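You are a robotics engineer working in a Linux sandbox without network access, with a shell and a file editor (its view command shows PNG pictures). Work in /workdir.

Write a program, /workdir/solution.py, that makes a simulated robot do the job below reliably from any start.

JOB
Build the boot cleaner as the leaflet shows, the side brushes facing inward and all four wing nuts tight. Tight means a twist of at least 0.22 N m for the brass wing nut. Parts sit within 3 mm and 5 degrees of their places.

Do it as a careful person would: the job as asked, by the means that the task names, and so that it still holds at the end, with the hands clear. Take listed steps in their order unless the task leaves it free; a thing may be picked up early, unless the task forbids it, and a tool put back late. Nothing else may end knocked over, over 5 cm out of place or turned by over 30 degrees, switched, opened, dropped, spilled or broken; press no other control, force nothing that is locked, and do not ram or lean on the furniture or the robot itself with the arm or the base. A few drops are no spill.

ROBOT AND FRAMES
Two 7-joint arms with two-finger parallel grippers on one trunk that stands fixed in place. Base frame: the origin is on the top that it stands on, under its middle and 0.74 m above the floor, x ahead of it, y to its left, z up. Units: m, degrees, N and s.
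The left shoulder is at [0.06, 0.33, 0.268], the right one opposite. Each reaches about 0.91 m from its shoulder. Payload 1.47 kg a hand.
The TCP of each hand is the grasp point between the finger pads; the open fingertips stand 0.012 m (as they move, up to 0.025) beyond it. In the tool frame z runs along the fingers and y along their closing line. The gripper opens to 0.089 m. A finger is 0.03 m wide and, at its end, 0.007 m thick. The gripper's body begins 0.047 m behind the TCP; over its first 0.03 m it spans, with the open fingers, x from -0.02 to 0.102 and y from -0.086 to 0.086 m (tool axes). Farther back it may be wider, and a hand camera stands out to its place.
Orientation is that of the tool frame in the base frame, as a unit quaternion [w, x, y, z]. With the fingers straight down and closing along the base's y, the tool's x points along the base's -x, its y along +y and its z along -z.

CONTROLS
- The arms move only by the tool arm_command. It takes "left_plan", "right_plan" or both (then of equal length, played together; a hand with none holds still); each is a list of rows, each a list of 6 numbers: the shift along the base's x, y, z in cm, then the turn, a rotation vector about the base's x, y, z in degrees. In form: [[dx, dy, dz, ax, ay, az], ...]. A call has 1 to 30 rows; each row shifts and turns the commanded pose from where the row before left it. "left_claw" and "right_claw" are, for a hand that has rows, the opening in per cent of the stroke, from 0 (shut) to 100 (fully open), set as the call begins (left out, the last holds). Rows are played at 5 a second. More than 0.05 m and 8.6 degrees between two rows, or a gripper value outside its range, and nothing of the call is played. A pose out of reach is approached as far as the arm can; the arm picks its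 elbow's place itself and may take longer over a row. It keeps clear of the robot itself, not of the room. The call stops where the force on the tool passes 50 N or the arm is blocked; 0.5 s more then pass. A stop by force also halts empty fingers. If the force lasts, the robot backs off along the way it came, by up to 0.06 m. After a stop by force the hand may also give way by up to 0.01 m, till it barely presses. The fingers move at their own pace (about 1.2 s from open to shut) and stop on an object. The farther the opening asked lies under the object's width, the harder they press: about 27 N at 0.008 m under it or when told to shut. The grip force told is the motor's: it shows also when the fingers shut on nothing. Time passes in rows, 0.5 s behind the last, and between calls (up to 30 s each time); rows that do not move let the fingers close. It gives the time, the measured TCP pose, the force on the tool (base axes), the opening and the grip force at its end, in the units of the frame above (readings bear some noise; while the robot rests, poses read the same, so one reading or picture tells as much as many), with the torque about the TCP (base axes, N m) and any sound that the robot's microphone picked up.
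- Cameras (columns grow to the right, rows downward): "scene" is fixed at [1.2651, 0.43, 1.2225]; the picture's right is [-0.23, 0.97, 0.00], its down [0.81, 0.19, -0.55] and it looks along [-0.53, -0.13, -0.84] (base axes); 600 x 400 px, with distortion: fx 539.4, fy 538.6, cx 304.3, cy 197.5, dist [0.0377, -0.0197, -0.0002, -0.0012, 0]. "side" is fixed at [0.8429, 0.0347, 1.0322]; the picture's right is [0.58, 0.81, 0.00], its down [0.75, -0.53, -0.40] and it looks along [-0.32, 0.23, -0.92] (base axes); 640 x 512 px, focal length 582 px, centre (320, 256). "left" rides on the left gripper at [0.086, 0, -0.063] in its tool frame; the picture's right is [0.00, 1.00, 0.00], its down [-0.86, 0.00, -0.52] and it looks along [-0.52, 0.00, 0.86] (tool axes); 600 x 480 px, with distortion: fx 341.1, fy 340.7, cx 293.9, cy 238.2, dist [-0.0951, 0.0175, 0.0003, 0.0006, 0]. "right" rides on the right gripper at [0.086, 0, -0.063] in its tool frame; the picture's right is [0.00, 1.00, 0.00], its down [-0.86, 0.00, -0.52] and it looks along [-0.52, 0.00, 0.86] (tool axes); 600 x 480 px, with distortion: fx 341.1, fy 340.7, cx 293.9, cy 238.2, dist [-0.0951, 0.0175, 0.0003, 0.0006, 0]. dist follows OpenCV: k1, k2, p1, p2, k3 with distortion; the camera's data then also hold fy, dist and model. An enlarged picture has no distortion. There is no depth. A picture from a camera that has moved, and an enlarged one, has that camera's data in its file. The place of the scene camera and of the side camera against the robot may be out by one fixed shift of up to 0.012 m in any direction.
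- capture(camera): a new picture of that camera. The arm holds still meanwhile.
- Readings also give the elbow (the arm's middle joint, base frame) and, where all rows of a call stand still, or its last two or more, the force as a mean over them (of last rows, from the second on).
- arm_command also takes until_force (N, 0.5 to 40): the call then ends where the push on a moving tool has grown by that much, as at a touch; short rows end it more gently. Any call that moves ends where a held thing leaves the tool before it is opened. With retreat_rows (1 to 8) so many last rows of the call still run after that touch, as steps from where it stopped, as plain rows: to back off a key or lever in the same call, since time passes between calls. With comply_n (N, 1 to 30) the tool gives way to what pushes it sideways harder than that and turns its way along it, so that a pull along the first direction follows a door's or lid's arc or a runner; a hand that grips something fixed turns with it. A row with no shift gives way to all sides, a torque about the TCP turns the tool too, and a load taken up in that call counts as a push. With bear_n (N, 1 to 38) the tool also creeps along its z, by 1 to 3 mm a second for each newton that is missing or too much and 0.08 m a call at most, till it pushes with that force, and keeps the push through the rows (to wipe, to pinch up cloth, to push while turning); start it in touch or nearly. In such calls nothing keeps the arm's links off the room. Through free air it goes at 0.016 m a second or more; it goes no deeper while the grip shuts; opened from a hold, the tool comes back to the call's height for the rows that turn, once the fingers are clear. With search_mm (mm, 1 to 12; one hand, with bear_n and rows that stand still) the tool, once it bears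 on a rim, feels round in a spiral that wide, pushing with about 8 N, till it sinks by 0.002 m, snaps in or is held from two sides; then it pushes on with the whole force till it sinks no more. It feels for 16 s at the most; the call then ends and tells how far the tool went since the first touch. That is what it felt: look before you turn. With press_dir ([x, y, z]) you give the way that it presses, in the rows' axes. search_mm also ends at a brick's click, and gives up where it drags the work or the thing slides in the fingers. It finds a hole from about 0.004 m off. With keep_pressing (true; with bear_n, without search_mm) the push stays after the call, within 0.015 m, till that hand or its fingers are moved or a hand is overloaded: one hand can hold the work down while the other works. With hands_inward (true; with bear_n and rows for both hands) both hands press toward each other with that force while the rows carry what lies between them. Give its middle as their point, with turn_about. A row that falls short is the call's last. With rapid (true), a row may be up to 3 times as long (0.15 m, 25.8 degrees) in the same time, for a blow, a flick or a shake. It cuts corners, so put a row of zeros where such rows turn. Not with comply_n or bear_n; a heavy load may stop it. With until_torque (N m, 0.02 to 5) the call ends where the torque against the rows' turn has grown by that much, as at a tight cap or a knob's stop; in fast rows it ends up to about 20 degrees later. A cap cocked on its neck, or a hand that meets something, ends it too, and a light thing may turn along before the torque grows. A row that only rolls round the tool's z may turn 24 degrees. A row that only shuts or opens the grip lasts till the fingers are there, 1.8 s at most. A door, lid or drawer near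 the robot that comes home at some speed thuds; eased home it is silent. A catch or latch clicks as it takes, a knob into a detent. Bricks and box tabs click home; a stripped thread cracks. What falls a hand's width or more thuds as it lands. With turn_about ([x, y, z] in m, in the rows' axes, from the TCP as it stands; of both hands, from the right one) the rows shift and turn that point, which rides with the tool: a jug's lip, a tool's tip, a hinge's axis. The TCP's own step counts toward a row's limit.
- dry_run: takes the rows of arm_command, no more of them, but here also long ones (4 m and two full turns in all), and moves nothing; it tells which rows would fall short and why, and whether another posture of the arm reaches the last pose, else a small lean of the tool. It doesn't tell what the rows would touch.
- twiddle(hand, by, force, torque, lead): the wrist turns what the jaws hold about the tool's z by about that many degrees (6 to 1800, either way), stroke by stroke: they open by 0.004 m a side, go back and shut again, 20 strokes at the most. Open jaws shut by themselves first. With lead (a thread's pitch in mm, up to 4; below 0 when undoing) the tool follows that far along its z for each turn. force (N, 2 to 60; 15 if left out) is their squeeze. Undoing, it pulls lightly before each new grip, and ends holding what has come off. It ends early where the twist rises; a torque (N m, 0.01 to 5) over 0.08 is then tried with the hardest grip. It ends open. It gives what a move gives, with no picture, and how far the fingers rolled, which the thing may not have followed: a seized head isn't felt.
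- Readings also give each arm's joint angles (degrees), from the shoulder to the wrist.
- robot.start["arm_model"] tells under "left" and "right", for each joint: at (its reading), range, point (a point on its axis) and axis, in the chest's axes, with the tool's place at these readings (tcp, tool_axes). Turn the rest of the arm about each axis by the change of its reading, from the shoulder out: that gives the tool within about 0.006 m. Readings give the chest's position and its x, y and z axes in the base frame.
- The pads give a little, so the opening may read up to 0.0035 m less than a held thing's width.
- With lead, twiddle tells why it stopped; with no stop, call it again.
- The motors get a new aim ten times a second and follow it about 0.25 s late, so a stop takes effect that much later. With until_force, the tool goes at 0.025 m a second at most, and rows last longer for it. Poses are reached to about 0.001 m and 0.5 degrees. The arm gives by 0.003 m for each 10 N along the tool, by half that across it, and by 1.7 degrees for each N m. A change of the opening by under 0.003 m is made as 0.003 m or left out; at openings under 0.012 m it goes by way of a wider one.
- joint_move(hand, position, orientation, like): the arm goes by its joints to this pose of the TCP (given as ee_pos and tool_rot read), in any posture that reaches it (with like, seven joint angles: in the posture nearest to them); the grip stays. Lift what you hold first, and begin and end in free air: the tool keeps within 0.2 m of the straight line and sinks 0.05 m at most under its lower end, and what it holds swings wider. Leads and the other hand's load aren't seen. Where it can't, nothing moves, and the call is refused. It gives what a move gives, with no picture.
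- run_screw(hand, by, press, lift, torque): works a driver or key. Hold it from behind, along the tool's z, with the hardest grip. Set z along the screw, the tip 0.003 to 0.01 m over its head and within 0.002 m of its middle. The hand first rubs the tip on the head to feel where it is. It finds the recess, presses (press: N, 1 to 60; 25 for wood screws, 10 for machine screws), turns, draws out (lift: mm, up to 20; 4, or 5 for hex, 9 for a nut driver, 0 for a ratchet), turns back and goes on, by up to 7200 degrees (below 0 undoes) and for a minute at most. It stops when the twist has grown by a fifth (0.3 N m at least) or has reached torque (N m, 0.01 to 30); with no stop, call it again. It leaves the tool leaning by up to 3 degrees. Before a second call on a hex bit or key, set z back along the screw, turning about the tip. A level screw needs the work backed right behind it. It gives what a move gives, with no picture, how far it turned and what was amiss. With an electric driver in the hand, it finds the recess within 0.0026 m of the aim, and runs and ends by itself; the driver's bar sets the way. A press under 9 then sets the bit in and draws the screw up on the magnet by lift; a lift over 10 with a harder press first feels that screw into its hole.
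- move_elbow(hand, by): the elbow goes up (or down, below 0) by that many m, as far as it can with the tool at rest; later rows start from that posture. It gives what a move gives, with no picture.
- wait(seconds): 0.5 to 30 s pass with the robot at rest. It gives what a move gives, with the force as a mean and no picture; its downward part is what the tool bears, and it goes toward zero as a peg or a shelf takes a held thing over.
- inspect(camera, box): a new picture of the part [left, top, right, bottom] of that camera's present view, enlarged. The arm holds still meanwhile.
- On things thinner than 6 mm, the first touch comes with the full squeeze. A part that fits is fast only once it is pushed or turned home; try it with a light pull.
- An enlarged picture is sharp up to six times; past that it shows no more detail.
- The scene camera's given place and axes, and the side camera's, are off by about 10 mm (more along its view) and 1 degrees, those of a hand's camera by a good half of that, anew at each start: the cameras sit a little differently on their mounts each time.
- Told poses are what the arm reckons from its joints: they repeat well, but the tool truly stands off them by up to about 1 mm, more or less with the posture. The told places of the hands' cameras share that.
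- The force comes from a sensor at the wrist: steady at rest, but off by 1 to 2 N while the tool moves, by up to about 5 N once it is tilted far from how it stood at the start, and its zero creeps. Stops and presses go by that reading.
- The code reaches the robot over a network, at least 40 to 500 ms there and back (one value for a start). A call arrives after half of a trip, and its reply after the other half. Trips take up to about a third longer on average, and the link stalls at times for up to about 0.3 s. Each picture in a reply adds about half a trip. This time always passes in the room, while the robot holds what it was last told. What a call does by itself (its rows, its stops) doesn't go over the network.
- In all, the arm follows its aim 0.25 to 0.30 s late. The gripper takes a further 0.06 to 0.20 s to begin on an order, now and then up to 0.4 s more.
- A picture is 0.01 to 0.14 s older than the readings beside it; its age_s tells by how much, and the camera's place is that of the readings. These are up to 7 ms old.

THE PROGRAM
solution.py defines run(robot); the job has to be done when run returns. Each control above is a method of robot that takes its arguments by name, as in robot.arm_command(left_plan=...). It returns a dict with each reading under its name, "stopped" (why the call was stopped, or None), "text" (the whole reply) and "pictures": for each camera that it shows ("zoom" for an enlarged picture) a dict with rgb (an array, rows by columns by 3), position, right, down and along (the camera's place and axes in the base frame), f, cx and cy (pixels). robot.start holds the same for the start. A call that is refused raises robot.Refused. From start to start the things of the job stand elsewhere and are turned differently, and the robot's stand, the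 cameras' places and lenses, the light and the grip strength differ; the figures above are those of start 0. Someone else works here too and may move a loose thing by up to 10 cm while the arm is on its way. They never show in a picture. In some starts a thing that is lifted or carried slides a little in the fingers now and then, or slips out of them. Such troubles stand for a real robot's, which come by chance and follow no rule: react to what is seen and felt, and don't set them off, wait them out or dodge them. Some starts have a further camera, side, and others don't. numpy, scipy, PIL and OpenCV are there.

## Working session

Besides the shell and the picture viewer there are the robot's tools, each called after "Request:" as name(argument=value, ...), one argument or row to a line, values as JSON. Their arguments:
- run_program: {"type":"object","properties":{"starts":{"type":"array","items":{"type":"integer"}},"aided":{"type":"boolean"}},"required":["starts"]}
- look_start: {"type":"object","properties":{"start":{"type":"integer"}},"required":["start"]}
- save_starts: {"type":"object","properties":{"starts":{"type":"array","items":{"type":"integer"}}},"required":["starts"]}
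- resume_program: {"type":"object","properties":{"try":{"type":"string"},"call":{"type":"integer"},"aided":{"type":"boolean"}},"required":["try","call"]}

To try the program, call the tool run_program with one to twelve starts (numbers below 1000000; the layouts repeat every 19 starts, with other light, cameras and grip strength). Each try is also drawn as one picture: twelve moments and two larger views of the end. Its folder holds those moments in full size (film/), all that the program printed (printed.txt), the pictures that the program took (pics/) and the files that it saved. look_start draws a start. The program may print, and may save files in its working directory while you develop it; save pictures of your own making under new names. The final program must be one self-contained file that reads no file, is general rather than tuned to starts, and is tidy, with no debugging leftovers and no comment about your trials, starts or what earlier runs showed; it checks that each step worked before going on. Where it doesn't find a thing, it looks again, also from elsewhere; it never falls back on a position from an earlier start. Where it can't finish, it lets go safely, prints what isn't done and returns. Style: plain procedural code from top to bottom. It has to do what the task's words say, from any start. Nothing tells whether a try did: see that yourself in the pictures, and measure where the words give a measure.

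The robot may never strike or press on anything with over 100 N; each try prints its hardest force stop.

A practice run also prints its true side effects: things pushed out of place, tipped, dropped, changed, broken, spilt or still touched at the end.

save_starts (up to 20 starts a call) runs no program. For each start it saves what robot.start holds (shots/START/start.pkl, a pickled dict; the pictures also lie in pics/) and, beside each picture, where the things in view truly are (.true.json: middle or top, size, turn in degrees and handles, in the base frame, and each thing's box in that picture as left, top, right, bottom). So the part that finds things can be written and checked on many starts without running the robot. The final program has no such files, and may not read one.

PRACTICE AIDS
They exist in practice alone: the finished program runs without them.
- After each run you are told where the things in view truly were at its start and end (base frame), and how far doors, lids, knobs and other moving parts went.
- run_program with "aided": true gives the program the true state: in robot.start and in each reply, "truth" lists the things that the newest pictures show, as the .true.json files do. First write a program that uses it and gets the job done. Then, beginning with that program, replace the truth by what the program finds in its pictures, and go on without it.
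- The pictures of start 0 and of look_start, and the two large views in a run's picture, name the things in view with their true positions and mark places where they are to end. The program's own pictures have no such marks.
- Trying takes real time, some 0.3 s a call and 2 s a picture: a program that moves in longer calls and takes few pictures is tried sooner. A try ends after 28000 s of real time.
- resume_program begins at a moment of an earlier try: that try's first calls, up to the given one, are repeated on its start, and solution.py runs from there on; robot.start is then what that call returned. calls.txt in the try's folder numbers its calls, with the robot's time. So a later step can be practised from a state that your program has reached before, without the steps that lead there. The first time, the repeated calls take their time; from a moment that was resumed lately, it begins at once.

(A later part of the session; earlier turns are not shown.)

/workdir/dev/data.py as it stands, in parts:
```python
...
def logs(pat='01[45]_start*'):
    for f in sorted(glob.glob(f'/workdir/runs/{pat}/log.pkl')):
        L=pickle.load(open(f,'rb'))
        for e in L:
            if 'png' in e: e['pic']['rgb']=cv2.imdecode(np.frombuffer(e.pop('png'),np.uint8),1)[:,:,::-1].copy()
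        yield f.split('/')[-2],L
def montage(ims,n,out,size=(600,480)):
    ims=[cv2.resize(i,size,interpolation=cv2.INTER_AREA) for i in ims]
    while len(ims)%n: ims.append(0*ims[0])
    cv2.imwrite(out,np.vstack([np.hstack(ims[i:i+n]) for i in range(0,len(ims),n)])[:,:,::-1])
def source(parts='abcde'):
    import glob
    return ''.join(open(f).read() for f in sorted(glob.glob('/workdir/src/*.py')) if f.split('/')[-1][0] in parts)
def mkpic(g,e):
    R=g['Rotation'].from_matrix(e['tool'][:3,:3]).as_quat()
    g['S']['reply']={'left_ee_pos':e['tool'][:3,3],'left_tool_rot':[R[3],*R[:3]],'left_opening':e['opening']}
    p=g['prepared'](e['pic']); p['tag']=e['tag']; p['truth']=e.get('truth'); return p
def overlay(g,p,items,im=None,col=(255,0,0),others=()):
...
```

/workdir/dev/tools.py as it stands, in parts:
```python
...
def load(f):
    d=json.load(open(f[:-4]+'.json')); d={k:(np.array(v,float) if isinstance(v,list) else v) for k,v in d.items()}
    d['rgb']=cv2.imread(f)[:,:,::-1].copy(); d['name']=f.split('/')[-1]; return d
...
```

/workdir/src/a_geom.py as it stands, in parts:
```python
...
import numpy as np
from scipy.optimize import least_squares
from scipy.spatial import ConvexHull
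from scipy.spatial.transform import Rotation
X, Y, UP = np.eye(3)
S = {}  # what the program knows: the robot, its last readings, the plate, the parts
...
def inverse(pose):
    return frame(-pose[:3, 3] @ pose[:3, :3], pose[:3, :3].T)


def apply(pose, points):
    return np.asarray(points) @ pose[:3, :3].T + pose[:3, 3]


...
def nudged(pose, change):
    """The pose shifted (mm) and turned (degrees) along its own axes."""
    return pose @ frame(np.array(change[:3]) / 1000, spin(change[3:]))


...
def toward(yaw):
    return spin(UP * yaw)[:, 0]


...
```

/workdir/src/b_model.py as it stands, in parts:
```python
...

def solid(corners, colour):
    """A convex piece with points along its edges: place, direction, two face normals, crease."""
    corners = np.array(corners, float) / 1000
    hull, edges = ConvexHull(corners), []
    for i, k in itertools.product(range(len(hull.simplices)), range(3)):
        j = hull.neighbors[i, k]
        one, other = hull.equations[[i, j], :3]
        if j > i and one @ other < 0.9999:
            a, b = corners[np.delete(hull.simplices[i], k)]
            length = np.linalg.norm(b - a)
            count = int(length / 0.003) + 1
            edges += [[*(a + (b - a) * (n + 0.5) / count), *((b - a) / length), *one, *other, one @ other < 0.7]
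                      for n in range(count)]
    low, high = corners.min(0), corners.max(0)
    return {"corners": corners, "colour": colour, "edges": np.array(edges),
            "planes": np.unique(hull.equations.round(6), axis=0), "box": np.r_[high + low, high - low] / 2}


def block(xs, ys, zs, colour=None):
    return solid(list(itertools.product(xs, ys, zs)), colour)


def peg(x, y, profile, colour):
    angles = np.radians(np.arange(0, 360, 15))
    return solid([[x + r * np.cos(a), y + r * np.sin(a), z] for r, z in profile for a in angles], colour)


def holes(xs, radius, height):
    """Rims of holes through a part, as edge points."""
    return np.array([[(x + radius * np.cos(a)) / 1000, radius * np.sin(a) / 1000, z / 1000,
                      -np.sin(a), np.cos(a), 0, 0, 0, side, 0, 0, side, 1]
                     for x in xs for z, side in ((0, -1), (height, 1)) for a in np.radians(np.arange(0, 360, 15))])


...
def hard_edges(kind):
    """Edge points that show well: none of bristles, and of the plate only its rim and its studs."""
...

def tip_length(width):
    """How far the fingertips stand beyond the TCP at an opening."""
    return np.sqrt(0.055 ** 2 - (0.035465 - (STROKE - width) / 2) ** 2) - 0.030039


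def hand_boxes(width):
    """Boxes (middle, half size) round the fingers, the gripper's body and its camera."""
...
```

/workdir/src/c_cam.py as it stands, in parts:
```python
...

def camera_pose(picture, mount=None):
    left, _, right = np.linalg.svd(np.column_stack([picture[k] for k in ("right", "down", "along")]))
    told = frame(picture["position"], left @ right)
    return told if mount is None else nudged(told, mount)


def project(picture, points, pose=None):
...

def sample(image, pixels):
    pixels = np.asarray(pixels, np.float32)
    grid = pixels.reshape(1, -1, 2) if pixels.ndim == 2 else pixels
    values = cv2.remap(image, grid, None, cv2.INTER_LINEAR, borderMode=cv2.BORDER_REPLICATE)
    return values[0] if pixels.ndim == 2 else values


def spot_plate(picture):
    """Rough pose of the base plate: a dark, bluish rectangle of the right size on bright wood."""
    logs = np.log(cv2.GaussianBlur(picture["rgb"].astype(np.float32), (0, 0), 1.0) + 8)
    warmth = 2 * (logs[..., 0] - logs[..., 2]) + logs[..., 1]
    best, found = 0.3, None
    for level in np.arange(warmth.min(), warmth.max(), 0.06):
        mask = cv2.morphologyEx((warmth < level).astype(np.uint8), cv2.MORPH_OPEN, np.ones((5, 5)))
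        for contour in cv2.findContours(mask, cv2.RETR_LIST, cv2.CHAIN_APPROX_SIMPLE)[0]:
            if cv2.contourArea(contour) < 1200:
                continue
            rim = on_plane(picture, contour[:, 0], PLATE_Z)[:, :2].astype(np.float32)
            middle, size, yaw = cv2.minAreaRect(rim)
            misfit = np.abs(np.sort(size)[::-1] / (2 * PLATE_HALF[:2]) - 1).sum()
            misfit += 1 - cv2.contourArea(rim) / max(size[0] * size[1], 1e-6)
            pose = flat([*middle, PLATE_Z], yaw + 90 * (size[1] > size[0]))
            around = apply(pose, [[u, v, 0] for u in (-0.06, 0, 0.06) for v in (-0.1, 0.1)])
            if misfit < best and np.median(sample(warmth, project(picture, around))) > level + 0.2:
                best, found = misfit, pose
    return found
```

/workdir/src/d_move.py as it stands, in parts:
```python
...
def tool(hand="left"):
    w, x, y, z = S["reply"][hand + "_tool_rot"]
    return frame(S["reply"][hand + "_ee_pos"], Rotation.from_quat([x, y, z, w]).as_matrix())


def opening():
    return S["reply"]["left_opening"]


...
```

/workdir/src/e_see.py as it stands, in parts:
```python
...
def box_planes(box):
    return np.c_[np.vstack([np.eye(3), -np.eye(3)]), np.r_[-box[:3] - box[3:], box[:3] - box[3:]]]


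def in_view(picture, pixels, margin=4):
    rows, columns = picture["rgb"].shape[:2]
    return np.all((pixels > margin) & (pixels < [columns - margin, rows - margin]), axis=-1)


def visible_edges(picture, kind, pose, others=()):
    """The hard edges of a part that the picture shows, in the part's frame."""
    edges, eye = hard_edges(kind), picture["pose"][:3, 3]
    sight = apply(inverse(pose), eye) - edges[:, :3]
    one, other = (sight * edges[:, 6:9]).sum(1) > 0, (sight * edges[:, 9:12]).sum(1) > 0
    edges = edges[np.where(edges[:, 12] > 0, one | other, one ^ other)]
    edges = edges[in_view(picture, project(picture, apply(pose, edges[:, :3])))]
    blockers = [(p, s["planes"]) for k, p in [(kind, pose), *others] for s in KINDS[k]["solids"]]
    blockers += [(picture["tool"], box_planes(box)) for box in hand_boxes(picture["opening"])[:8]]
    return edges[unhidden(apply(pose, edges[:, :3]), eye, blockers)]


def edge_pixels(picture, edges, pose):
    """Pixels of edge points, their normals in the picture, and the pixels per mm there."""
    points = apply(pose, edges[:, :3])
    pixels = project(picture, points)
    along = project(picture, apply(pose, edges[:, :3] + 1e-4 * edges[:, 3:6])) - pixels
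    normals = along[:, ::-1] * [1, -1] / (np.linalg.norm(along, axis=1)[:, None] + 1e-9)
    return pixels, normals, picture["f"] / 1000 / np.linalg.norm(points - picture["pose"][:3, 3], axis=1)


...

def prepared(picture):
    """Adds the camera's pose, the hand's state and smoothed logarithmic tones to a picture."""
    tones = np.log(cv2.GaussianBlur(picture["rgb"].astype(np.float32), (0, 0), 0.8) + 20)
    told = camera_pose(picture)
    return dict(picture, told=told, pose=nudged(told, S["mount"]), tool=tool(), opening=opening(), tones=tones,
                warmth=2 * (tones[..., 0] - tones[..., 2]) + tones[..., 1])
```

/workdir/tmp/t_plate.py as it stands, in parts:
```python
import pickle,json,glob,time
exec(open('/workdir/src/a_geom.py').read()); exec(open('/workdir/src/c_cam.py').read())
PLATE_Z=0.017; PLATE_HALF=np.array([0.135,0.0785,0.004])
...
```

```bash
cd /workdir && cat >> dev/data.py <<'E'
def truth_pose(g,t):
    flat,frame,spin=g['flat'],g['frame'],g['spin']; n=t['name']; c=np.array(t['centre']); y=t['yaw']
    if n=='sole brush': return n,flat(c,y-90)@frame((0,0,-0.021))
    if n=='side brush': return n,flat(c,y-90)@frame((0,-0.014,-0.02))
    if n=='top rail': return n,flat(c,y-90)@frame((0,0,-0.0045))
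    if n=='spacer sleeve': return 'sleeve',flat(c,0)@frame((0,0,0),spin([0,t['tilt'],0]))@frame((0,0,-0.025))
    if t['tilt']<45: return 'wing nut',flat(c,y-90)@frame((0,0,-0.0106))
    return 'wing nut',flat(c,y-90)@frame((0,0,0),spin([0,90,0]))@frame((0,0,-0.0106))
E
cat > tmp/t4.py <<'E'
import sys,time; sys.path.insert(0,'/workdir/dev')
from data import *
exec(source()); g=globals(); np.set_printoptions(precision=2,suppress=True,linewidth=200)
cal=pickle.load(open('tmp/cal.pkl','rb')); rng=np.random.default_rng(0)
ims=[]; D=[]
for n,L in logs():
    S['mount'],Q=cal[n]; pics=[mkpic(g,e) for e in L if 'pic' in e]
    pts=apply(Q,[[u,v,-0.008] for u in np.arange(-.15,.151,.01) for v in(-.1,-.09,.09,.1,.11)])
    W=[]
    for p in pics:
        px=project(p,pts); k=in_view(p,px); W.append(np.median(sample(p['rgb'].astype(np.float32),px[k]),0) if k.sum()>40 else np.full(3,np.nan))
    W=np.array(W); print(n,W[0],(W[1:7]/W[0]).mean(1))
    white=W[0]
    for p in pics[4:]:
        im=np.clip(p['rgb']/white*[200,175,140],0,255).astype(np.uint8); p['norm']=im
    ims.append(pics[5]['norm'] if len(ims)%2 else pics[4]['norm'])
montage(ims[:12],3,'tmp/a.png')
E
OMP_NUM_THREADS=1 python3 tmp/t4.py
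```

```text
014_start20 [215.97 184.97 148.7 ] [1.01 1.03 1.02 0.94 1.07 1.05]
014_start21 [199.66 176.81 148.23] [1.04 1.08 1.04 1.03 1.19 1.03]
014_start22 [198.8  171.28 134.39] [0.88 0.84 0.89 0.8  0.95 0.81]
014_start23 [201.83 170.79 128.3 ] [0.94 0.91 0.95 0.84 0.92 0.94]
015_start24 [240.63 199.13 148.21] [1.08 1.06 1.03 1.   1.14 1.14]
015_start26 [140.57 110.53  85.93] [0.84 0.86 0.89 0.85 0.91 0.78]
015_start27 [186.68 160.83 130.72] [1.06 0.93 1.11 0.84 0.95 1.  ]
015_start30 [169.77 130.81 130.55] [1.09 1.12 1.19 1.07 1.1  1.17]
015_start32 [176.79 145.16 114.73] [0.98 1.06 1.02 0.95 1.01 1.04]
015_start33 [169.26 148.21 122.4 ] [1.17 1.23 1.24 1.12 1.16 1.3 ]
015_start34 [220.98 192.97 160.17] [0.87 0.84 0.93 0.81 0.93 0.99]
015_start35 [218.02 191.62 157.3 ] [0.95 0.98 0.98 0.91 1.06 0.94]
015_start36 [189.65 181.18 158.86] [0.99 1.01 1.03 0.98 1.02 0.97]
015_start37 [216.91 181.2  144.85] [1.06 0.99 1.02 1.02 1.14 1.01]
```

View /workdir/tmp/a.png

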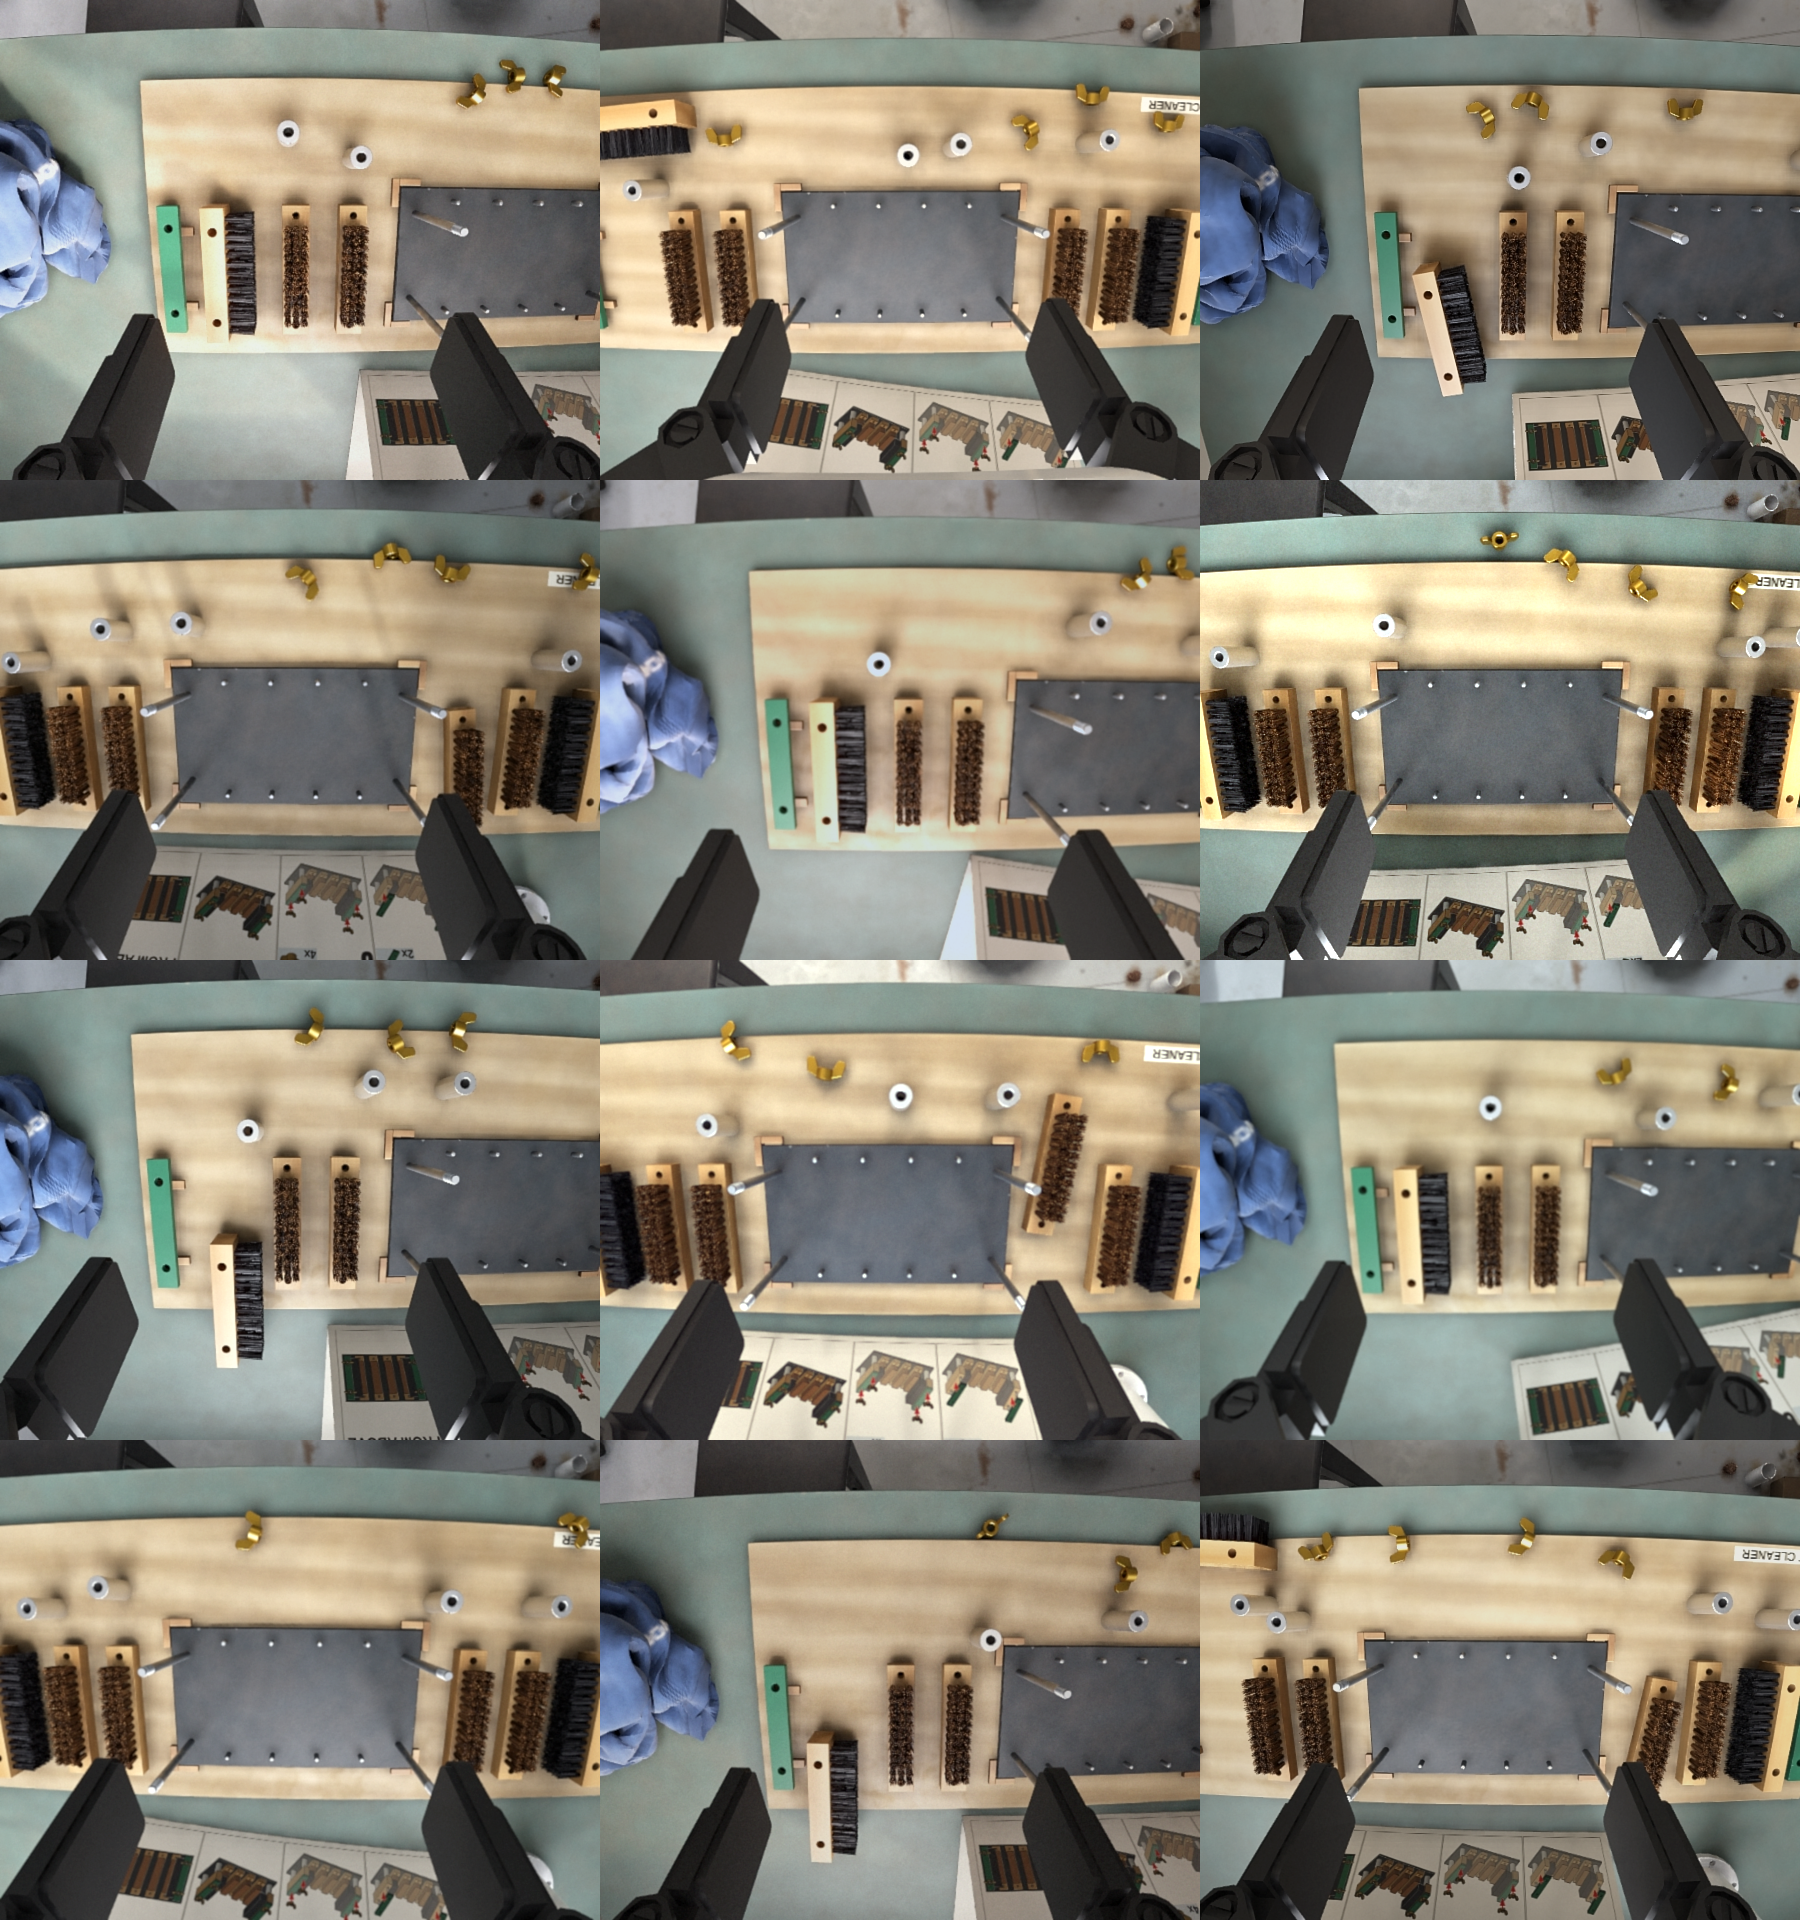

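```bash
cd /workdir && cat > tmp/t5.py <<'E'
import sys,time; sys.path.insert(0,'/workdir/dev')
from data import *
exec(source()); g=globals(); np.set_printoptions(precision=2,suppress=True,linewidth=200)
cal=pickle.load(open('tmp/cal.pkl','rb')); rng=np.random.default_rng(0)
D={}
def hull(p,pose,s,shr=0):
    c=s['corners']; return cv2.convexHull(np.round(project(p,apply(pose,c))).astype(np.int32))
for n,L in logs():
    S['mount'],Q=cal[n]; pics=[mkpic(g,e) for e in L if 'pic' in e]
    pts=apply(Q,[[u,v,-0.008] for u in np.arange(-.41,.411,.01) for v in np.arange(-.18,-.09,.01)]+[[u,v,-0.008] for u in np.arange(-.41,.411,.01) for v in(.1,.11,.12)])
    white=None
    for p in pics:
        T=np.log(cv2.GaussianBlur(p['rgb'].astype(np.float32),(0,0),1.2)+12)
        px=project(p,pts); k=in_view(p,px)&(apply(inverse(p['pose']),pts)[:,2]>0.03)
        w=sample(T,px[k]); w=w[w[:,1]>=np.median(w[:,1])]; w=np.median(w,0)
        if white is None: white=w
        T=T-white-(w-white).mean()
        F=np.dstack([T[...,0]-T[...,1],T[...,1]-T[...,2],T[...,1]])
        lab=np.zeros(T.shape[:2],np.uint8); names=['bg','wood','brown','black','green','brass','steel','plate','finger','board','ring']
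        cv2.fillConvexPoly(lab,cv2.convexHull(project(p,apply(Q,[[u,v,-.008] for u in np.linspace(-.41,.41,9) for v in(-.18,.11)])).astype(np.int32)),9) if p['tag'] in('first','survey') else 0
        cv2.fillConvexPoly(lab,hull(p,Q,KINDS['plate']['solids'][0]),7)
        items=[(k,po,s) for k,po in [truth_pose(g,t) for t in p['truth']] for s in KINDS[k]['solids']]+[('plate',Q,s) for s in KINDS['plate']['solids'][1:]]
        items.sort(key=lambda i:-np.linalg.norm(apply(i[1],i[2]['box'][:3])-p['pose'][:3,3]))
        for k,po,s in items:
            if apply(inverse(p['pose'])@po,s['corners'])[:,2].min()<0.02: continue
            cv2.fillConvexPoly(lab,hull(p,po,s),names.index(s['colour']))
            if k=='sleeve':
                a=np.radians(np.arange(0,360,15))
                for r,l in((.011,10),(.005,0)): cv2.fillConvexPoly(lab,np.round(project(p,apply(po,np.c_[r*np.cos(a),r*np.sin(a),0*a+.05]))).astype(np.int32),l)
        for b in hand_boxes(p['opening'])[:6]:
            c=b[:3]+b[3:]*np.array(list(itertools.product((-1,1),repeat=3)))
            if apply(inverse(p['pose'])@p['tool'],c)[:,2].min()>0.02: cv2.fillConvexPoly(lab,cv2.convexHull(project(p,apply(p['tool'],c)).astype(np.int32)),8)
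        for i,nm in enumerate(names):
            m=cv2.erode((lab==i).astype(np.uint8),np.ones((3,3) if nm=='ring' else(5,5)))>0
            if m.sum()>10: f=F[m]; D.setdefault(nm,[]).append(f[rng.integers(len(f),size=min(len(f),60))])
D={k:np.vstack(v) for k,v in D.items()}; pickle.dump(D,open('tmp/col.pkl','wb'))
col=dict(bg=(120,120,120),wood=(255,160,60),brown=(150,60,20),black=(0,0,0),green=(0,200,0),brass=(230,220,0),steel=(200,150,255),plate=(0,0,255),finger=(0,200,200),board=(255,0,0),ring=(255,0,255))
im=np.full((800,1800,3),255,np.uint8)
for k,f in D.items():
    print(k,len(f),'5/50/95',np.percentile(f,[5,50,95],axis=0).T.ravel())
    for x in f[rng.integers(len(f),size=1500)]:
        cv2.circle(im,(int(450+x[0]*350),int(560-x[1]*350)),1,col[k],-1); cv2.circle(im,(int(1200+(x[1])*350),int(150-x[2]*220)),1,col[k],-1)
cv2.imwrite('tmp/a.png',im[:,:,::-1])
E
OMP_NUM_THREADS=1 python3 tmp/t5.py
```

```text
bg 15120 5/50/95 [-0.23 -0.09  0.05 -0.22 -0.13  0.05 -1.08 -0.25  0.08]
wood 15120 5/50/95 [-0.05  0.12  0.24 -0.06  0.17  0.31 -1.2  -0.44  0.17]
brown 14820 5/50/95 [-0.02  0.22  0.32 -0.12  0.14  0.26 -1.95 -1.31 -0.67]
black 13248 5/50/95 [-0.12 -0.07  0.07 -0.25 -0.21 -0.04 -2.35 -1.55 -0.83]
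green 10480 5/50/95 [-0.75 -0.59 -0.21 -0.13  0.03  0.14 -1.07 -0.36 -0.01]
brass 10440 5/50/95 [-0.07  0.13  0.23  0.05  0.62  0.8  -1.02 -0.46  0.21]
steel 13162 5/50/95 [-0.12  0.01  0.06 -0.22 -0.04  0.06 -1.02 -0.39 -0.05]
plate 12769 5/50/95 [-0.15 -0.12 -0.   -0.26 -0.22 -0.08 -1.18 -0.62 -0.17]
finger 15120 5/50/95 [-0.16 -0.08  0.01 -0.22 -0.16 -0.04 -1.78 -1.22 -0.1 ]
board 3360 5/50/95 [-0.02  0.02  0.05 -0.04  0.01  0.06 -0.48 -0.08  0.06]
ring 11203 5/50/95 [-0.15 -0.1  -0.04 -0.22 -0.18 -0.08 -0.22  0.07  0.35]
```

View /workdir/tmp/a.png

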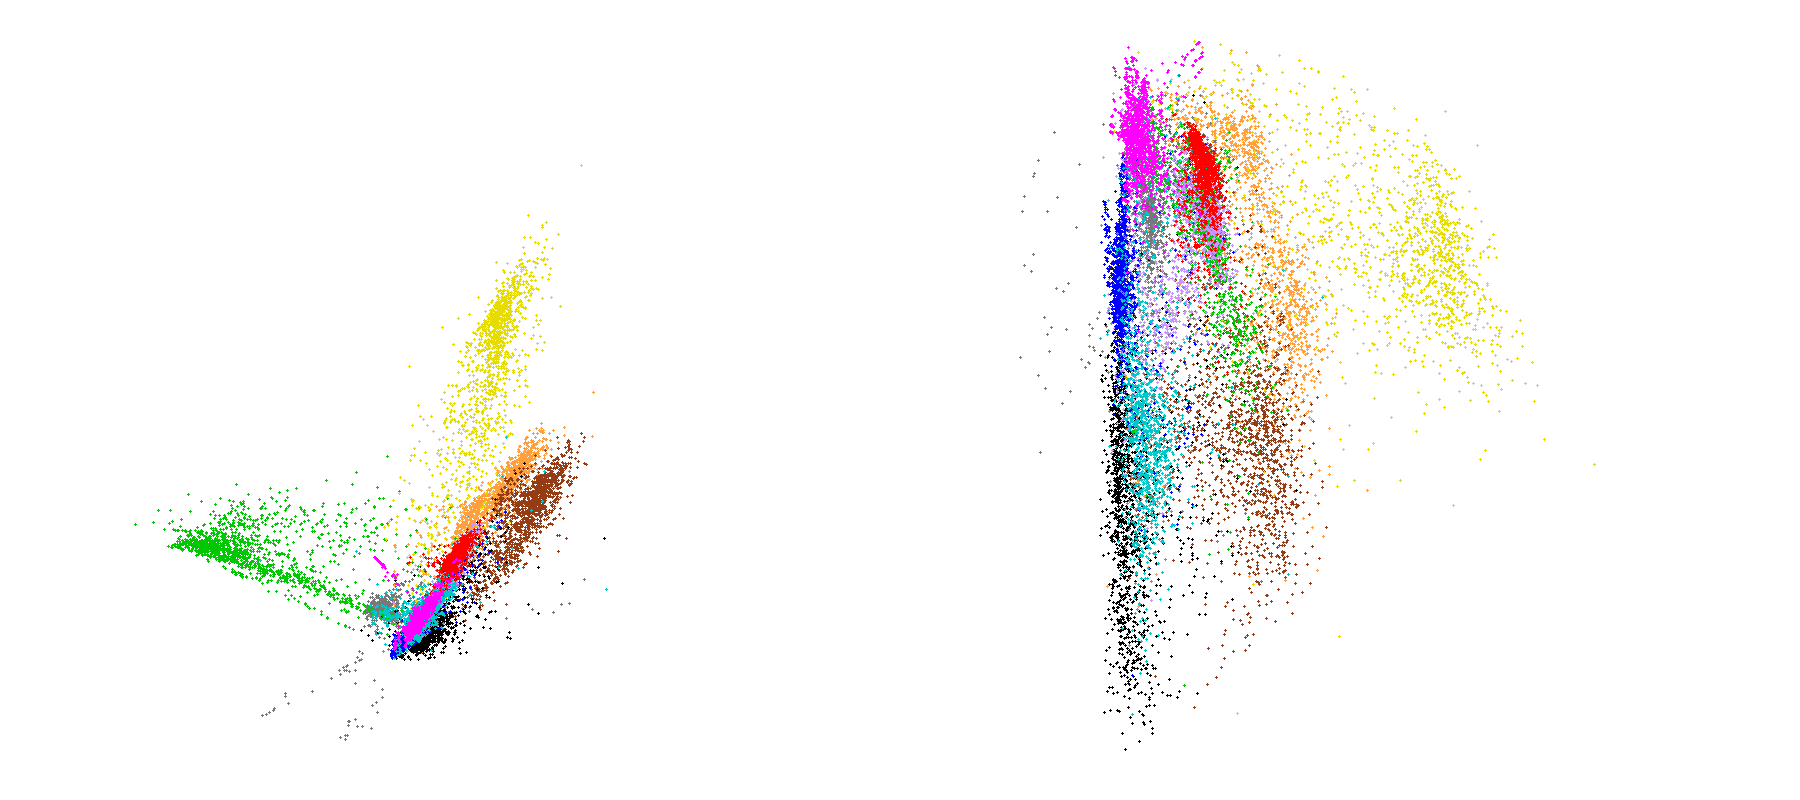

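```bash
cd /workdir && python3 -c "
import pickle,numpy as np
np.set_printoptions(precision=3,suppress=True,linewidth=200)
s=pickle.load(open('shots/0/start.pkl','rb')); m=s['arm_model']['left']
for k,v in m.items(): print(k,np.array(v).tolist())
print([k for k in s])
"; ls runs; grep -l "held thing" runs/*/printed.txt
```

```text
at [-43.55, -39.08, 16.98, 127.6, 10.52, 90.13, 149.77]
range [[-175.0, 175.0], [-116.0, 118.0], [-175.0, 175.0], [-3.0, 181.0], [-175.0, 175.0], [-95.0, 178.0], [-175.0, 175.0]]
point [[0.06, 0.33, 0.0], [0.06, 0.33, 0.0], [-0.0739, 0.2027, 0.2275], [-0.0351, 0.2185, 0.2591], [0.2679, 0.3781, 0.3367], [0.2679, 0.3781, 0.3367], [0.3337, 0.4165, 0.2399]]
axis [[0.0, 0.0, -1.0], [-0.689, 0.7248, 0.0], [0.4569, 0.4343, -0.7762], [-0.4947, 0.8494, 0.1841], [-0.8645, -0.5026, -0.0042], [-0.5026, 0.8645, 0.0015], [-0.0009, -0.0022, 1.0]]
slides [False, False, False, False, False, False, False]
tcp [0.3338, 0.4169, 0.0901]
tool_axes [[-1.0, 0.001, -0.0009], [0.001, 1.0, 0.0022], [0.0009, 0.0022, -1.0]]
['stopped', 'text', 'time_s', 'left_ee_pos', 'left_tool_rot', 'left_ft_force', 'left_moment', 'left_opening', 'left_gripper_force', 'left_joint angles', 'left_elbow', 'right_ee_pos', 'right_tool_rot', 'right_ft_force', 'right_moment', 'right_opening', 'right_gripper_force', 'right_joint angles', 'right_elbow', 'chest position', 'chest axes', 'pictures', 'arm_model']
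002_start2
003_start2
004_start2
005_start2
006_start2
007_start2
008_start2
009_start2
010_start2
011_start2
012_start2
013_start2
014_start20
014_start21
014_start22
014_start23
015_start24
015_start26
015_start27
015_start30
015_start32
015_start33
015_start34
015_start35
015_start36
015_start37
runs/006_start2/printed.txt
runs/007_start2/printed.txt
runs/012_start2/printed.txt
```

```bash
cd /workdir && cp -r src tmp/src_bak1 && python3 - <<'E'
import re
s=open('src/a_geom.py').read()
s=s.replace("from scipy.optimize import least_squares\n","from scipy.optimize import minimize\n")
open('src/a_geom.py','w').write(s)

s=open('src/c_cam.py').read()
a=s.index("def camera_pose"); b=s.index("def sample")
s=s[:a]+'''def prepared(picture):
    """A picture without distortion, with the camera's pose and smoothed logarithmic tones."""
    lens = np.array([[picture["f"], 0, picture["cx"]], [0, picture.get("fy", picture["f"]), picture["cy"]], [0, 0, 1]])
    rgb = cv2.undistort(picture["rgb"].astype(np.float32), lens, np.array(picture.get("dist", np.zeros(5)), float))
    tones = np.log(cv2.GaussianBlur(rgb, (0, 0), 0.7) + 15)
    left, _, right = np.linalg.svd(np.column_stack([picture[k] for k in ("right", "down", "along")]))
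    told = frame(picture["position"], left @ right)
    return {"lens": lens, "told": told, "pose": nudged(told, S["mount"]), "tool": tool(), "opening": opening(),
            "tones": tones, "warmth": tones @ np.float32([2, 1, -2])}


def project(picture, points, camera=None):
    local = apply(inverse(picture["pose"] if camera is None else camera), points)
    flattened = np.clip(local[..., :2] / np.maximum(local[..., 2:], 0.005), -20, 20)
    return flattened @ picture["lens"][:2, :2] + picture["lens"][:2, 2]


def on_plane(picture, pixels, z):
    """Where the rays through pixels meet a level plane."""
    rays = np.insert(np.array(pixels, float), 2, 1, axis=-1) @ (picture["pose"][:3, :3] @ np.linalg.inv(picture["lens"])).T
    eye = picture["pose"][:3, 3]
    return eye + rays * ((z - eye[2]) / np.minimum(rays[..., 2:], -0.05))


def in_view(picture, pixels, margin=4):
    return np.all((pixels > margin) & (pixels < np.array(picture["warmth"].shape[::-1]) - margin), axis=-1)


'''+s[b:]
s=s.replace('''    logs = np.log(cv2.GaussianBlur(picture["rgb"].astype(np.float32), (0, 0), 1.0) + 8)
    warmth = 2 * (logs[..., 0] - logs[..., 2]) + logs[..., 1]
''','''    warmth = picture["warmth"]
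''').replace("best, found = misfit, pose","best, found = misfit, pose if pose[0, 0] > 0 else pose @ flat((0, 0, 0), 180)")
open('src/c_cam.py','w').write(s)

s=open('src/e_see.py').read()
s=s[:s.index("\n\ndef prepared")]
a=s.index("def in_view"); b=s.index("def visible_edges"); s=s[:a]+s[b:]
s=s.replace('picture["f"] / 1000','picture["lens"][0, 0] / 1000')
s=s.replace('''    edges, eye = hard_edges(kind), picture["pose"][:3, 3]''','''    edges, eye = KINDS[kind]["edges"], picture["pose"][:3, 3]''')
s=s.replace('''    blockers += [(picture["tool"], box_planes(box)) for box in hand_boxes(picture["opening"])[:8]]''','''    blockers += [(picture["tool"], box_planes(box)) for box in hand_boxes(picture["opening"])[:8]]''')
open('src/e_see.py','w').write(s)

s=open('src/b_model.py').read()
a=s.index("def holes"); b=s.index("def tip_length")
s=s[:a]+'''def shape(solids, mark=None, holes=(), bore=5, rests=()):
    """A kind of part: its pieces, the colour it is known by, its holes and its other ways of lying."""
    edges = [piece["edges"] for piece in solids if piece["colour"] not in ("brown", "black")]
    height, discs = 1000 * solids[0]["corners"][:, 2].max(), []
    for z, side in ((0, -1), (height, 1)):
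        rims = [(0, 11, "white")] * (mark == "white") + [(x, bore, "dark") for x in holes]
        discs += [(side, colour, (RING * radius + [x, 0, z]) / 1000) for x, radius, colour in rims]
        edges += [np.c_[(RING * bore + [x, 0, z]) / 1000, np.cross(UP, RING), np.tile([0, 0, side] * 2 + [1], (24, 1))]
                  for x in holes]
    return {"solids": solids, "mark": mark, "discs": discs, "edges": np.vstack(edges),
            "corners": np.vstack([piece["corners"] for piece in solids]), "rests": [(0, 0, 0), *rests]}


STROKE = 0.0888
BOARD_Z, PLATE_Z, STUD_Z = 0.009, 0.017, 0.129
PLATE_HALF = np.array([0.1358, 0.08])
STUDS = [(u, v) for u in (-118, 118) for v in (-50, 50)]
WING = [(8, 2.7), (17.8, 6.4), (20.2, 18), (19.4, 20.4), (16, 21.3), (13, 21), (8, 11.2)]

# Each part's frame lies at the middle of its underside, z up; its usual grip closes along y.
KINDS = {
    "sole brush": shape([block((-75, 75), (-15, 15), (0, 18), "wood"), block((-55, 55), (-13, 13), (18, 42), "brown")],
                        "brown", (-64, 64), 4, [(90, 0, 0), (180, 0, 0)]),
    "sleeve": shape([peg(0, 0, [(11, 0), (11, 50)], "steel")], "white", (0,), 5, [(0, 90, 0)]),
    "side brush": shape([block((-75, 75), (-12, 12), (0, 40), "wood"), block((-68, 68), (12, 40), (5, 35), "black")],
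                        "black", (-50, 50), 5, [(90, 0, 0), (-90, 0, 0)]),
    "top rail": shape([block((-75, 75), (-12, 12), (0, 9), "green")], "green", (-50, 50)),
    "wing nut": shape([peg(0, 0, [(8.3, 0), (8.3, 11.2)], "brass")]
                      + [solid([[x, side * y, z] for x in (-2, 2) for y, z in WING], "brass") for side in (-1, 1)],
                      "brass", rests=[(0, 90, 0)]),
    "plate": shape([block((-135.8, 135.8), (-80, 80), (-8, 0), "plate")]
                   + [peg(u, v, [(3.9, 0), (3.9, 111.2), (3, 112.2)], "steel") for u, v in STUDS]),
}

# Of the plate's edges only the studs and the stretches of its top rim between the jig's corners show well.
U, V, Z = np.abs(KINDS["plate"]["edges"][:, :3].T)
KINDS["plate"]["edges"] = KINDS["plate"]["edges"][(Z > 0.009) | ((Z < 1e-5) & ((U < 0.1) | (V < 0.042)))]


'''+s[b:]
s=s.replace('''    angles = np.radians(np.arange(0, 360, 15))
    return solid([[x + r * np.cos(a), y + r * np.sin(a), z] for r, z in profile for a in angles], colour)''','''    return solid(np.vstack([RING * radius + [x, y, z] for radius, z in profile]), colour)''')
s=s.replace('''def solid(corners''','''RING = np.array([toward(yaw) for yaw in range(0, 360, 15)])


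def solid(corners''')
open('src/b_model.py','w').write(s)
s=open('dev/data.py').read()
s=s.replace("p['tag']=e['tag'];","p['rgb']=np.clip(np.exp(p['tones'])-15,0,255).astype(np.uint8); p['tag']=e['tag'];").replace("parts='abcde'","parts='abcdef'")
open('dev/data.py','w').write(s)
E
cat > src/f_find.py <<'E'


# ---------------------------------------------------------------- finding parts by their colours

COLOURS = [None, "wood", "brown", "black", "green", "brass", "white", "dark", "steel"]


def above(values, level, softness):
    return np.clip((values - level) / (2 * softness) + 0.5, 0, 1)


def wood_tone(picture):
    """The tone of the board round the plate: all colours are judged against it."""
    spots = [[u, v, -0.008] for u in np.arange(-0.15, 0.151, 0.01) for v in (-0.1, -0.09, 0.09, 0.1, 0.11)]
    return np.median(sample(picture["tones"], project(picture, apply(S["plate"], spots))), 0)


def fill(image, pixels, value):
    cv2.fillConvexPoly(image, cv2.convexHull((pixels * 16).astype(np.int32)), value, shift=4)


def cover(picture, pieces, grow=0):
    """Mask of the pixels that convex pieces, each given by its corners, cover."""
    mask = np.zeros(picture["warmth"].shape, np.uint8)
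    for corners in pieces:
        if apply(inverse(picture["pose"]), corners)[:, 2].max() > 0.01:
            fill(mask, project(picture, corners), 1)
    return cv2.dilate(mask, np.ones((2 * grow + 1,) * 2)) > 0


def corners_of(kind, pose):
    return [apply(pose, piece["corners"]) for piece in KINDS[kind]["solids"]]


def add_evidence(picture):
    """For each pixel and colour, how much speaks for it (above 0) or against it (below 0)."""
    tones = picture["tones"] - S["wood"]
    light, red, yellow = tones[..., 1], tones[..., 0] - tones[..., 1], tones[..., 1] - tones[..., 2]
    red, yellow, dim = (cv2.GaussianBlur(image, (0, 0), 1.0) for image in (red, yellow, light))
    rough = cv2.medianBlur(np.abs(light - cv2.GaussianBlur(light, (0, 0), 2.0)), 5)
    rough = cv2.GaussianBlur(rough, (0, 0), 2.0)
    brass = above(yellow - 1.2 * red, 0.2, 0.08) * above(red, -0.15, 0.05) * above(yellow, 0.15, 0.05)
    brown = above(red - 0.6 * yellow, 0.06, 0.03) * above(red, 0.05, 0.04) * above(-dim, 0.5, 0.15)
    black = above(-yellow, 0.06, 0.04) * above(red, -0.2, 0.04) * above(-dim, 1.0, 0.2)
    white = above(-yellow, 0.08, 0.04) * above(red, -0.19, 0.03) * above(dim, -0.4, 0.15)
    wood = above(yellow, 0.06, 0.04) * (1 - brown) * (1 - brass)
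    dark = above(cv2.dilate(dim, np.ones((15, 15))) - dim, 0.5, 0.25)
    green = above(yellow - red, 0.3, 0.08) * above(-red, 0.2, 0.05)
    brass = cv2.morphologyEx(brass, cv2.MORPH_CLOSE, np.ones((5, 5)))
    picture["rough"] = rough
    evidence = np.dstack([0 * dim, 0.3 * (2 * wood - 1), 2 * brown - 1, 2 * black - 1, 2 * green - 1, 2 * brass - 1,
                          2 * white - 1, 2 * (2 * dark - 1), 0 * dim])
    fingers = [apply(picture["tool"], box[:3] + box[3:] * CUBE) for box in hand_boxes(picture["opening"])[:8]]
    picture["fingers"] = cover(picture, fingers, 2)
    evidence[picture["fingers"]] = 0
    picture["evidence"] = evidence
    return picture


def agreement(picture, kind, pose):
    """Summed evidence for the colours that a part would show there, and how much there could be at most."""
    model, eye = KINDS[kind], apply(inverse(pose), picture["pose"][:3, 3])
    pixels = project(picture, apply(pose, model["corners"]))
    low = np.maximum(pixels.min(0), 0).astype(int)
    high = np.minimum(pixels.max(0) + 2, picture["warmth"].shape[::-1]).astype(int)
    if np.any(high <= low):
        return 0.0, 0.0
    painted = np.zeros((high - low)[::-1], np.uint8)
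    for piece in sorted(model["solids"], key=lambda piece: -np.linalg.norm(piece["box"][:3] - eye)):
        layers = [(piece["colour"], piece["corners"])]
        if piece is model["solids"][0]:
            layers += [(colour, rim) for side, colour, rim in model["discs"] if side * (eye[2] - rim[0, 2]) > 0]
        for colour, corners in layers:
            fill(painted, project(picture, apply(pose, corners)) - low, COLOURS.index(colour))
    window = np.s_[low[1]:high[1], low[0]:high[0]]
    painted[picture["fingers"][window]] = 0
    found = np.take_along_axis(picture["evidence"][window], painted[..., None], 2).sum()
    return found, np.bincount(painted.ravel(), minlength=len(COLOURS)) @ [0, 0.3, 1, 1, 1, 1, 1, 2, 0]


def fit_colours(pictures, kind, pose, axes, steps, rounds=25):
    """Moves a part along the given axes, by about steps (mm, degrees), to where its colours agree best."""
    pivot, free = frame(middle_of(kind, pose), axes[:3, :3]), np.flatnonzero(steps)

    def placed(values):
        change = np.zeros(6)
        change[free] = values * np.array(steps)[free]
        return nudged(pivot, change) @ inverse(pivot) @ pose

    most = [agreement(picture, kind, pose)[1] + 30 for picture in pictures]
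    best = minimize(lambda values: 0.004 * values @ values - np.mean(
        [agreement(picture, kind, placed(values))[0] / area for picture, area in zip(pictures, most)]),
        np.zeros(len(free)), method="Nelder-Mead",
        options={"initial_simplex": np.eye(len(free) + 1, len(free), -1), "maxfev": rounds * len(free), "xatol": 0.02})
    return placed(best.x)


def clarity(picture, kind, pose):
    """From -1 to 1: how surely the picture shows the part there."""
    found, most = agreement(picture, kind, pose)
    return found / (most + 30)


def middle_of(kind, pose):
    corners = KINDS[kind]["corners"]
    return apply(pose, (corners.min(0) + corners.max(0)) / 2)


def ground_at(point):
    """Height of the bench, the board or the plate under a point."""
    u, v, _ = apply(inverse(S["plate"]), point)
    if abs(u) < PLATE_HALF[0] and abs(v) < PLATE_HALF[1]:
        return PLATE_Z
    return BOARD_Z * (BOARD[0] < u < BOARD[1] and BOARD[2] < v < BOARD[3])


def laid(kind, turn, place, ground):
    """The pose of a part so turned, with its middle over a place and its lowest point on the ground."""
    pose = frame((0, 0, 0), turn)
    return frame([*(place - middle_of(kind, pose))[:2], ground - apply(pose, KINDS[kind]["corners"])[:, 2].min()], turn)


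def best_pose(picture, kind, pixel):
    """The resting pose in which a part with its mark at this pixel explains the picture best."""
    model, trials = KINDS[kind], []
    marked = [piece["corners"] for piece in model["solids"] if piece["colour"] == model["mark"]]
    for rest in model["rests"]:
        standing = kind == "sleeve" and not any(rest)
        mark = UP * 0.05 if standing else np.vstack(marked or model["corners"]).mean(0)
        group = []
        for yaw in range(0, 1 if standing else 360, 10):
            pose = laid(kind, spin(UP * yaw) @ spin(rest), np.zeros(3), 0)
            height = apply(pose, mark)[2]
            place = on_plane(picture, pixel, height + ground_at(on_plane(picture, pixel, height + BOARD_Z)))
            pose = frame(place - apply(pose, mark)) @ pose
            group.append((agreement(picture, kind, pose)[0], yaw, pose))
        _, first, pose = max(group, key=lambda trial: trial[0])
        trials += [pose] + [trial[2] for trial in group if trial[1] == (first + 180) % 360]
    size = np.ptp(model["corners"], axis=0).max()
    trials = [fit_colours([picture], kind, pose, pose_axes(pose), [60 * size, 60 * size, 0, 0, 0, 5], 15) for pose in trials]
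    return max(trials, key=lambda pose: agreement(picture, kind, pose)[0])


def pose_axes(pose):
    return np.eye(4)


def on_bench(point):
    u, v, _ = apply(inverse(S["plate"]), point)
    return abs(u) < 0.5 and -0.27 < v < (0.145 if abs(u) < 0.27 else 0.22)


def parts_in(picture, kind, fitted):
    """The poses of all loose parts of a kind that the picture shows."""
    picture = dict(picture, evidence=picture["evidence"].copy())
    taken = [corners for other, pose in [("plate", S["plate"]), *fitted]
             for corners in corners_of(other, pose)[other == "plate":]]
    channel, found = COLOURS.index(KINDS[kind]["mark"]), []
    picture["evidence"][cover(picture, taken, 3)] = -0.3
    marks = picture["evidence"][..., channel] > 0
    if kind == "sleeve":
        marks = cv2.morphologyEx(marks.astype(np.uint8), cv2.MORPH_CLOSE, np.ones((11, 11))) > 0
    scale = picture["lens"][0, 0] / picture["pose"][2, 3] / 1000
    least = {"sleeve": 150, "wing nut": 120}.get(kind, 1200) * scale ** 2
    for _ in range(12):
        marks = cv2.morphologyEx(marks.astype(np.uint8), cv2.MORPH_OPEN, np.ones((3, 3))) > 0
        _, labels, stats, centres = cv2.connectedComponentsWithStats(marks.astype(np.uint8))
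        blobs = [k for k in np.argsort(-stats[1:, 4]) + 1
                 if stats[k, 4] > least and on_bench(on_plane(picture, centres[k], 0.03))]
        if not blobs:
            break
        blob = labels == blobs[0]
        pose = best_pose(picture, kind, centres[blobs[0]])
        if clarity(picture, kind, pose) > 0.3:
            found.append(pose)
            blob = cover(picture, corners_of(kind, pose), 2)
            picture["evidence"][blob] = -0.3
        marks &= ~blob
    return found
E
sed -i 's/^RING = .*/&\nCUBE = np.array(list(itertools.product((-1, 1), repeat=3)))/; s/^PLATE_HALF = .*/&\nBOARD = (-0.425, 0.425, -0.19, 0.13)/' src/b_model.py
OMP_NUM_THREADS=1 python3 tmp/t_cal.py | head -3
cat > tmp/t6.py <<'E'
import sys,time; sys.path.insert(0,'/workdir/dev')
from data import *
exec(source()); g=globals(); np.set_printoptions(precision=2,suppress=True,linewidth=200)
cal=pickle.load(open('tmp/cal.pkl','rb')); ims=[]; B=[]
for n,L in logs():
    S['mount'],S['plate']=cal[n]; pics=[mkpic(g,e) for e in L if 'pic' in e]; S['wood']=wood_tone(pics[0])
    # board edges
    row=[]
    for p,(pts,d) in zip([pics[4],pics[5],pics[5],pics[6]],[([[.425,v,-.008] for v in np.linspace(-.17,-.08,12)],X),([[u,-.19,-.008] for u in np.linspace(-.2,.2,30)],-Y),([[u,.13,-.008] for u in np.linspace(-.08,.08,12)],Y),([[-.425,v,-.008] for v in np.linspace(-.17,-.08,12)],-X)]):
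        o=np.arange(-20,20.1,.25); P=apply(S['plate'],np.array(pts)[:,None]+d*o[None,:,None]/1e3)
        w=np.median(sample(p['tones'][...,0]-p['tones'][...,2],project(p,P)),0); row.append(o[4:-4][np.argmin(w[8:]-w[:-8])])
    B.append(row)
    if n[-2:] in ('24','26','30','33'):
      for p in (pics[5],pics[9+len(ims)%5]):
        add_evidence(p); e=p['evidence']; im=np.zeros(e.shape[:2]+(3,))
        for c,col in zip(range(1,8),[(120,90,40),(200,80,0),(60,60,255),(0,255,0),(255,255,0),(255,255,255),(0,0,0)]):
            im+=np.clip(e[...,c:c+1]/np.abs(e[...,c]).max(),0,1)*col
        im[p['fingers']]=(70,0,70)
        ims+= [p['rgb'],np.clip(im,0,255).astype(np.uint8)]
print(np.array(B).T); montage(ims,4,'tmp/a.png',(480,384))
E
OMP_NUM_THREADS=1 python3 tmp/t6.py
```

```text
014_start20 [-4.87 -0.6  -1.97 -0.56  0.89 -0.01] [ 0.1  -1.29  0.66] 45.0 0.54 [0.1 0.1 0.3 0.1 0.1 0.1 0.1] 0.6
014_start21 [ -6.72   2.49 -13.39  -0.18   0.47   0.23] [-0.   -0.04  0.17] 44.99 0.5 [0.1 0.2 0.2 0.1 0.3 0.3 1.3] 0.7
014_start22 [-2.59 -1.66 -1.78 -0.33 -0.04 -0.72] [-0.25 -0.34  0.11] 45.04 0.54 [0.1 0.1 0.2 0.  0.5 0.3 0.2] 0.6
[[-3.75 -4.   -4.5  -4.25 -4.25 -4.25 -4.   -4.25 -4.5  -4.   -4.75 -4.75 -4.5  -4.  ]
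 [ 5.75  5.5   6.    5.75  5.75  5.75  5.25  5.25  5.75  5.5   5.75  5.75  4.75  5.75]
 [-3.25 -2.75 -3.25 -2.75 -2.   -2.   -2.5  -2.25 -2.5  -2.75 -3.   -2.75 -3.   -3.  ]
 [-3.75 -4.   -4.25 -3.75 -3.25 -3.75 -4.25 -3.75 -2.   -3.75 -4.25 -4.   -4.5  -4.25]]
```

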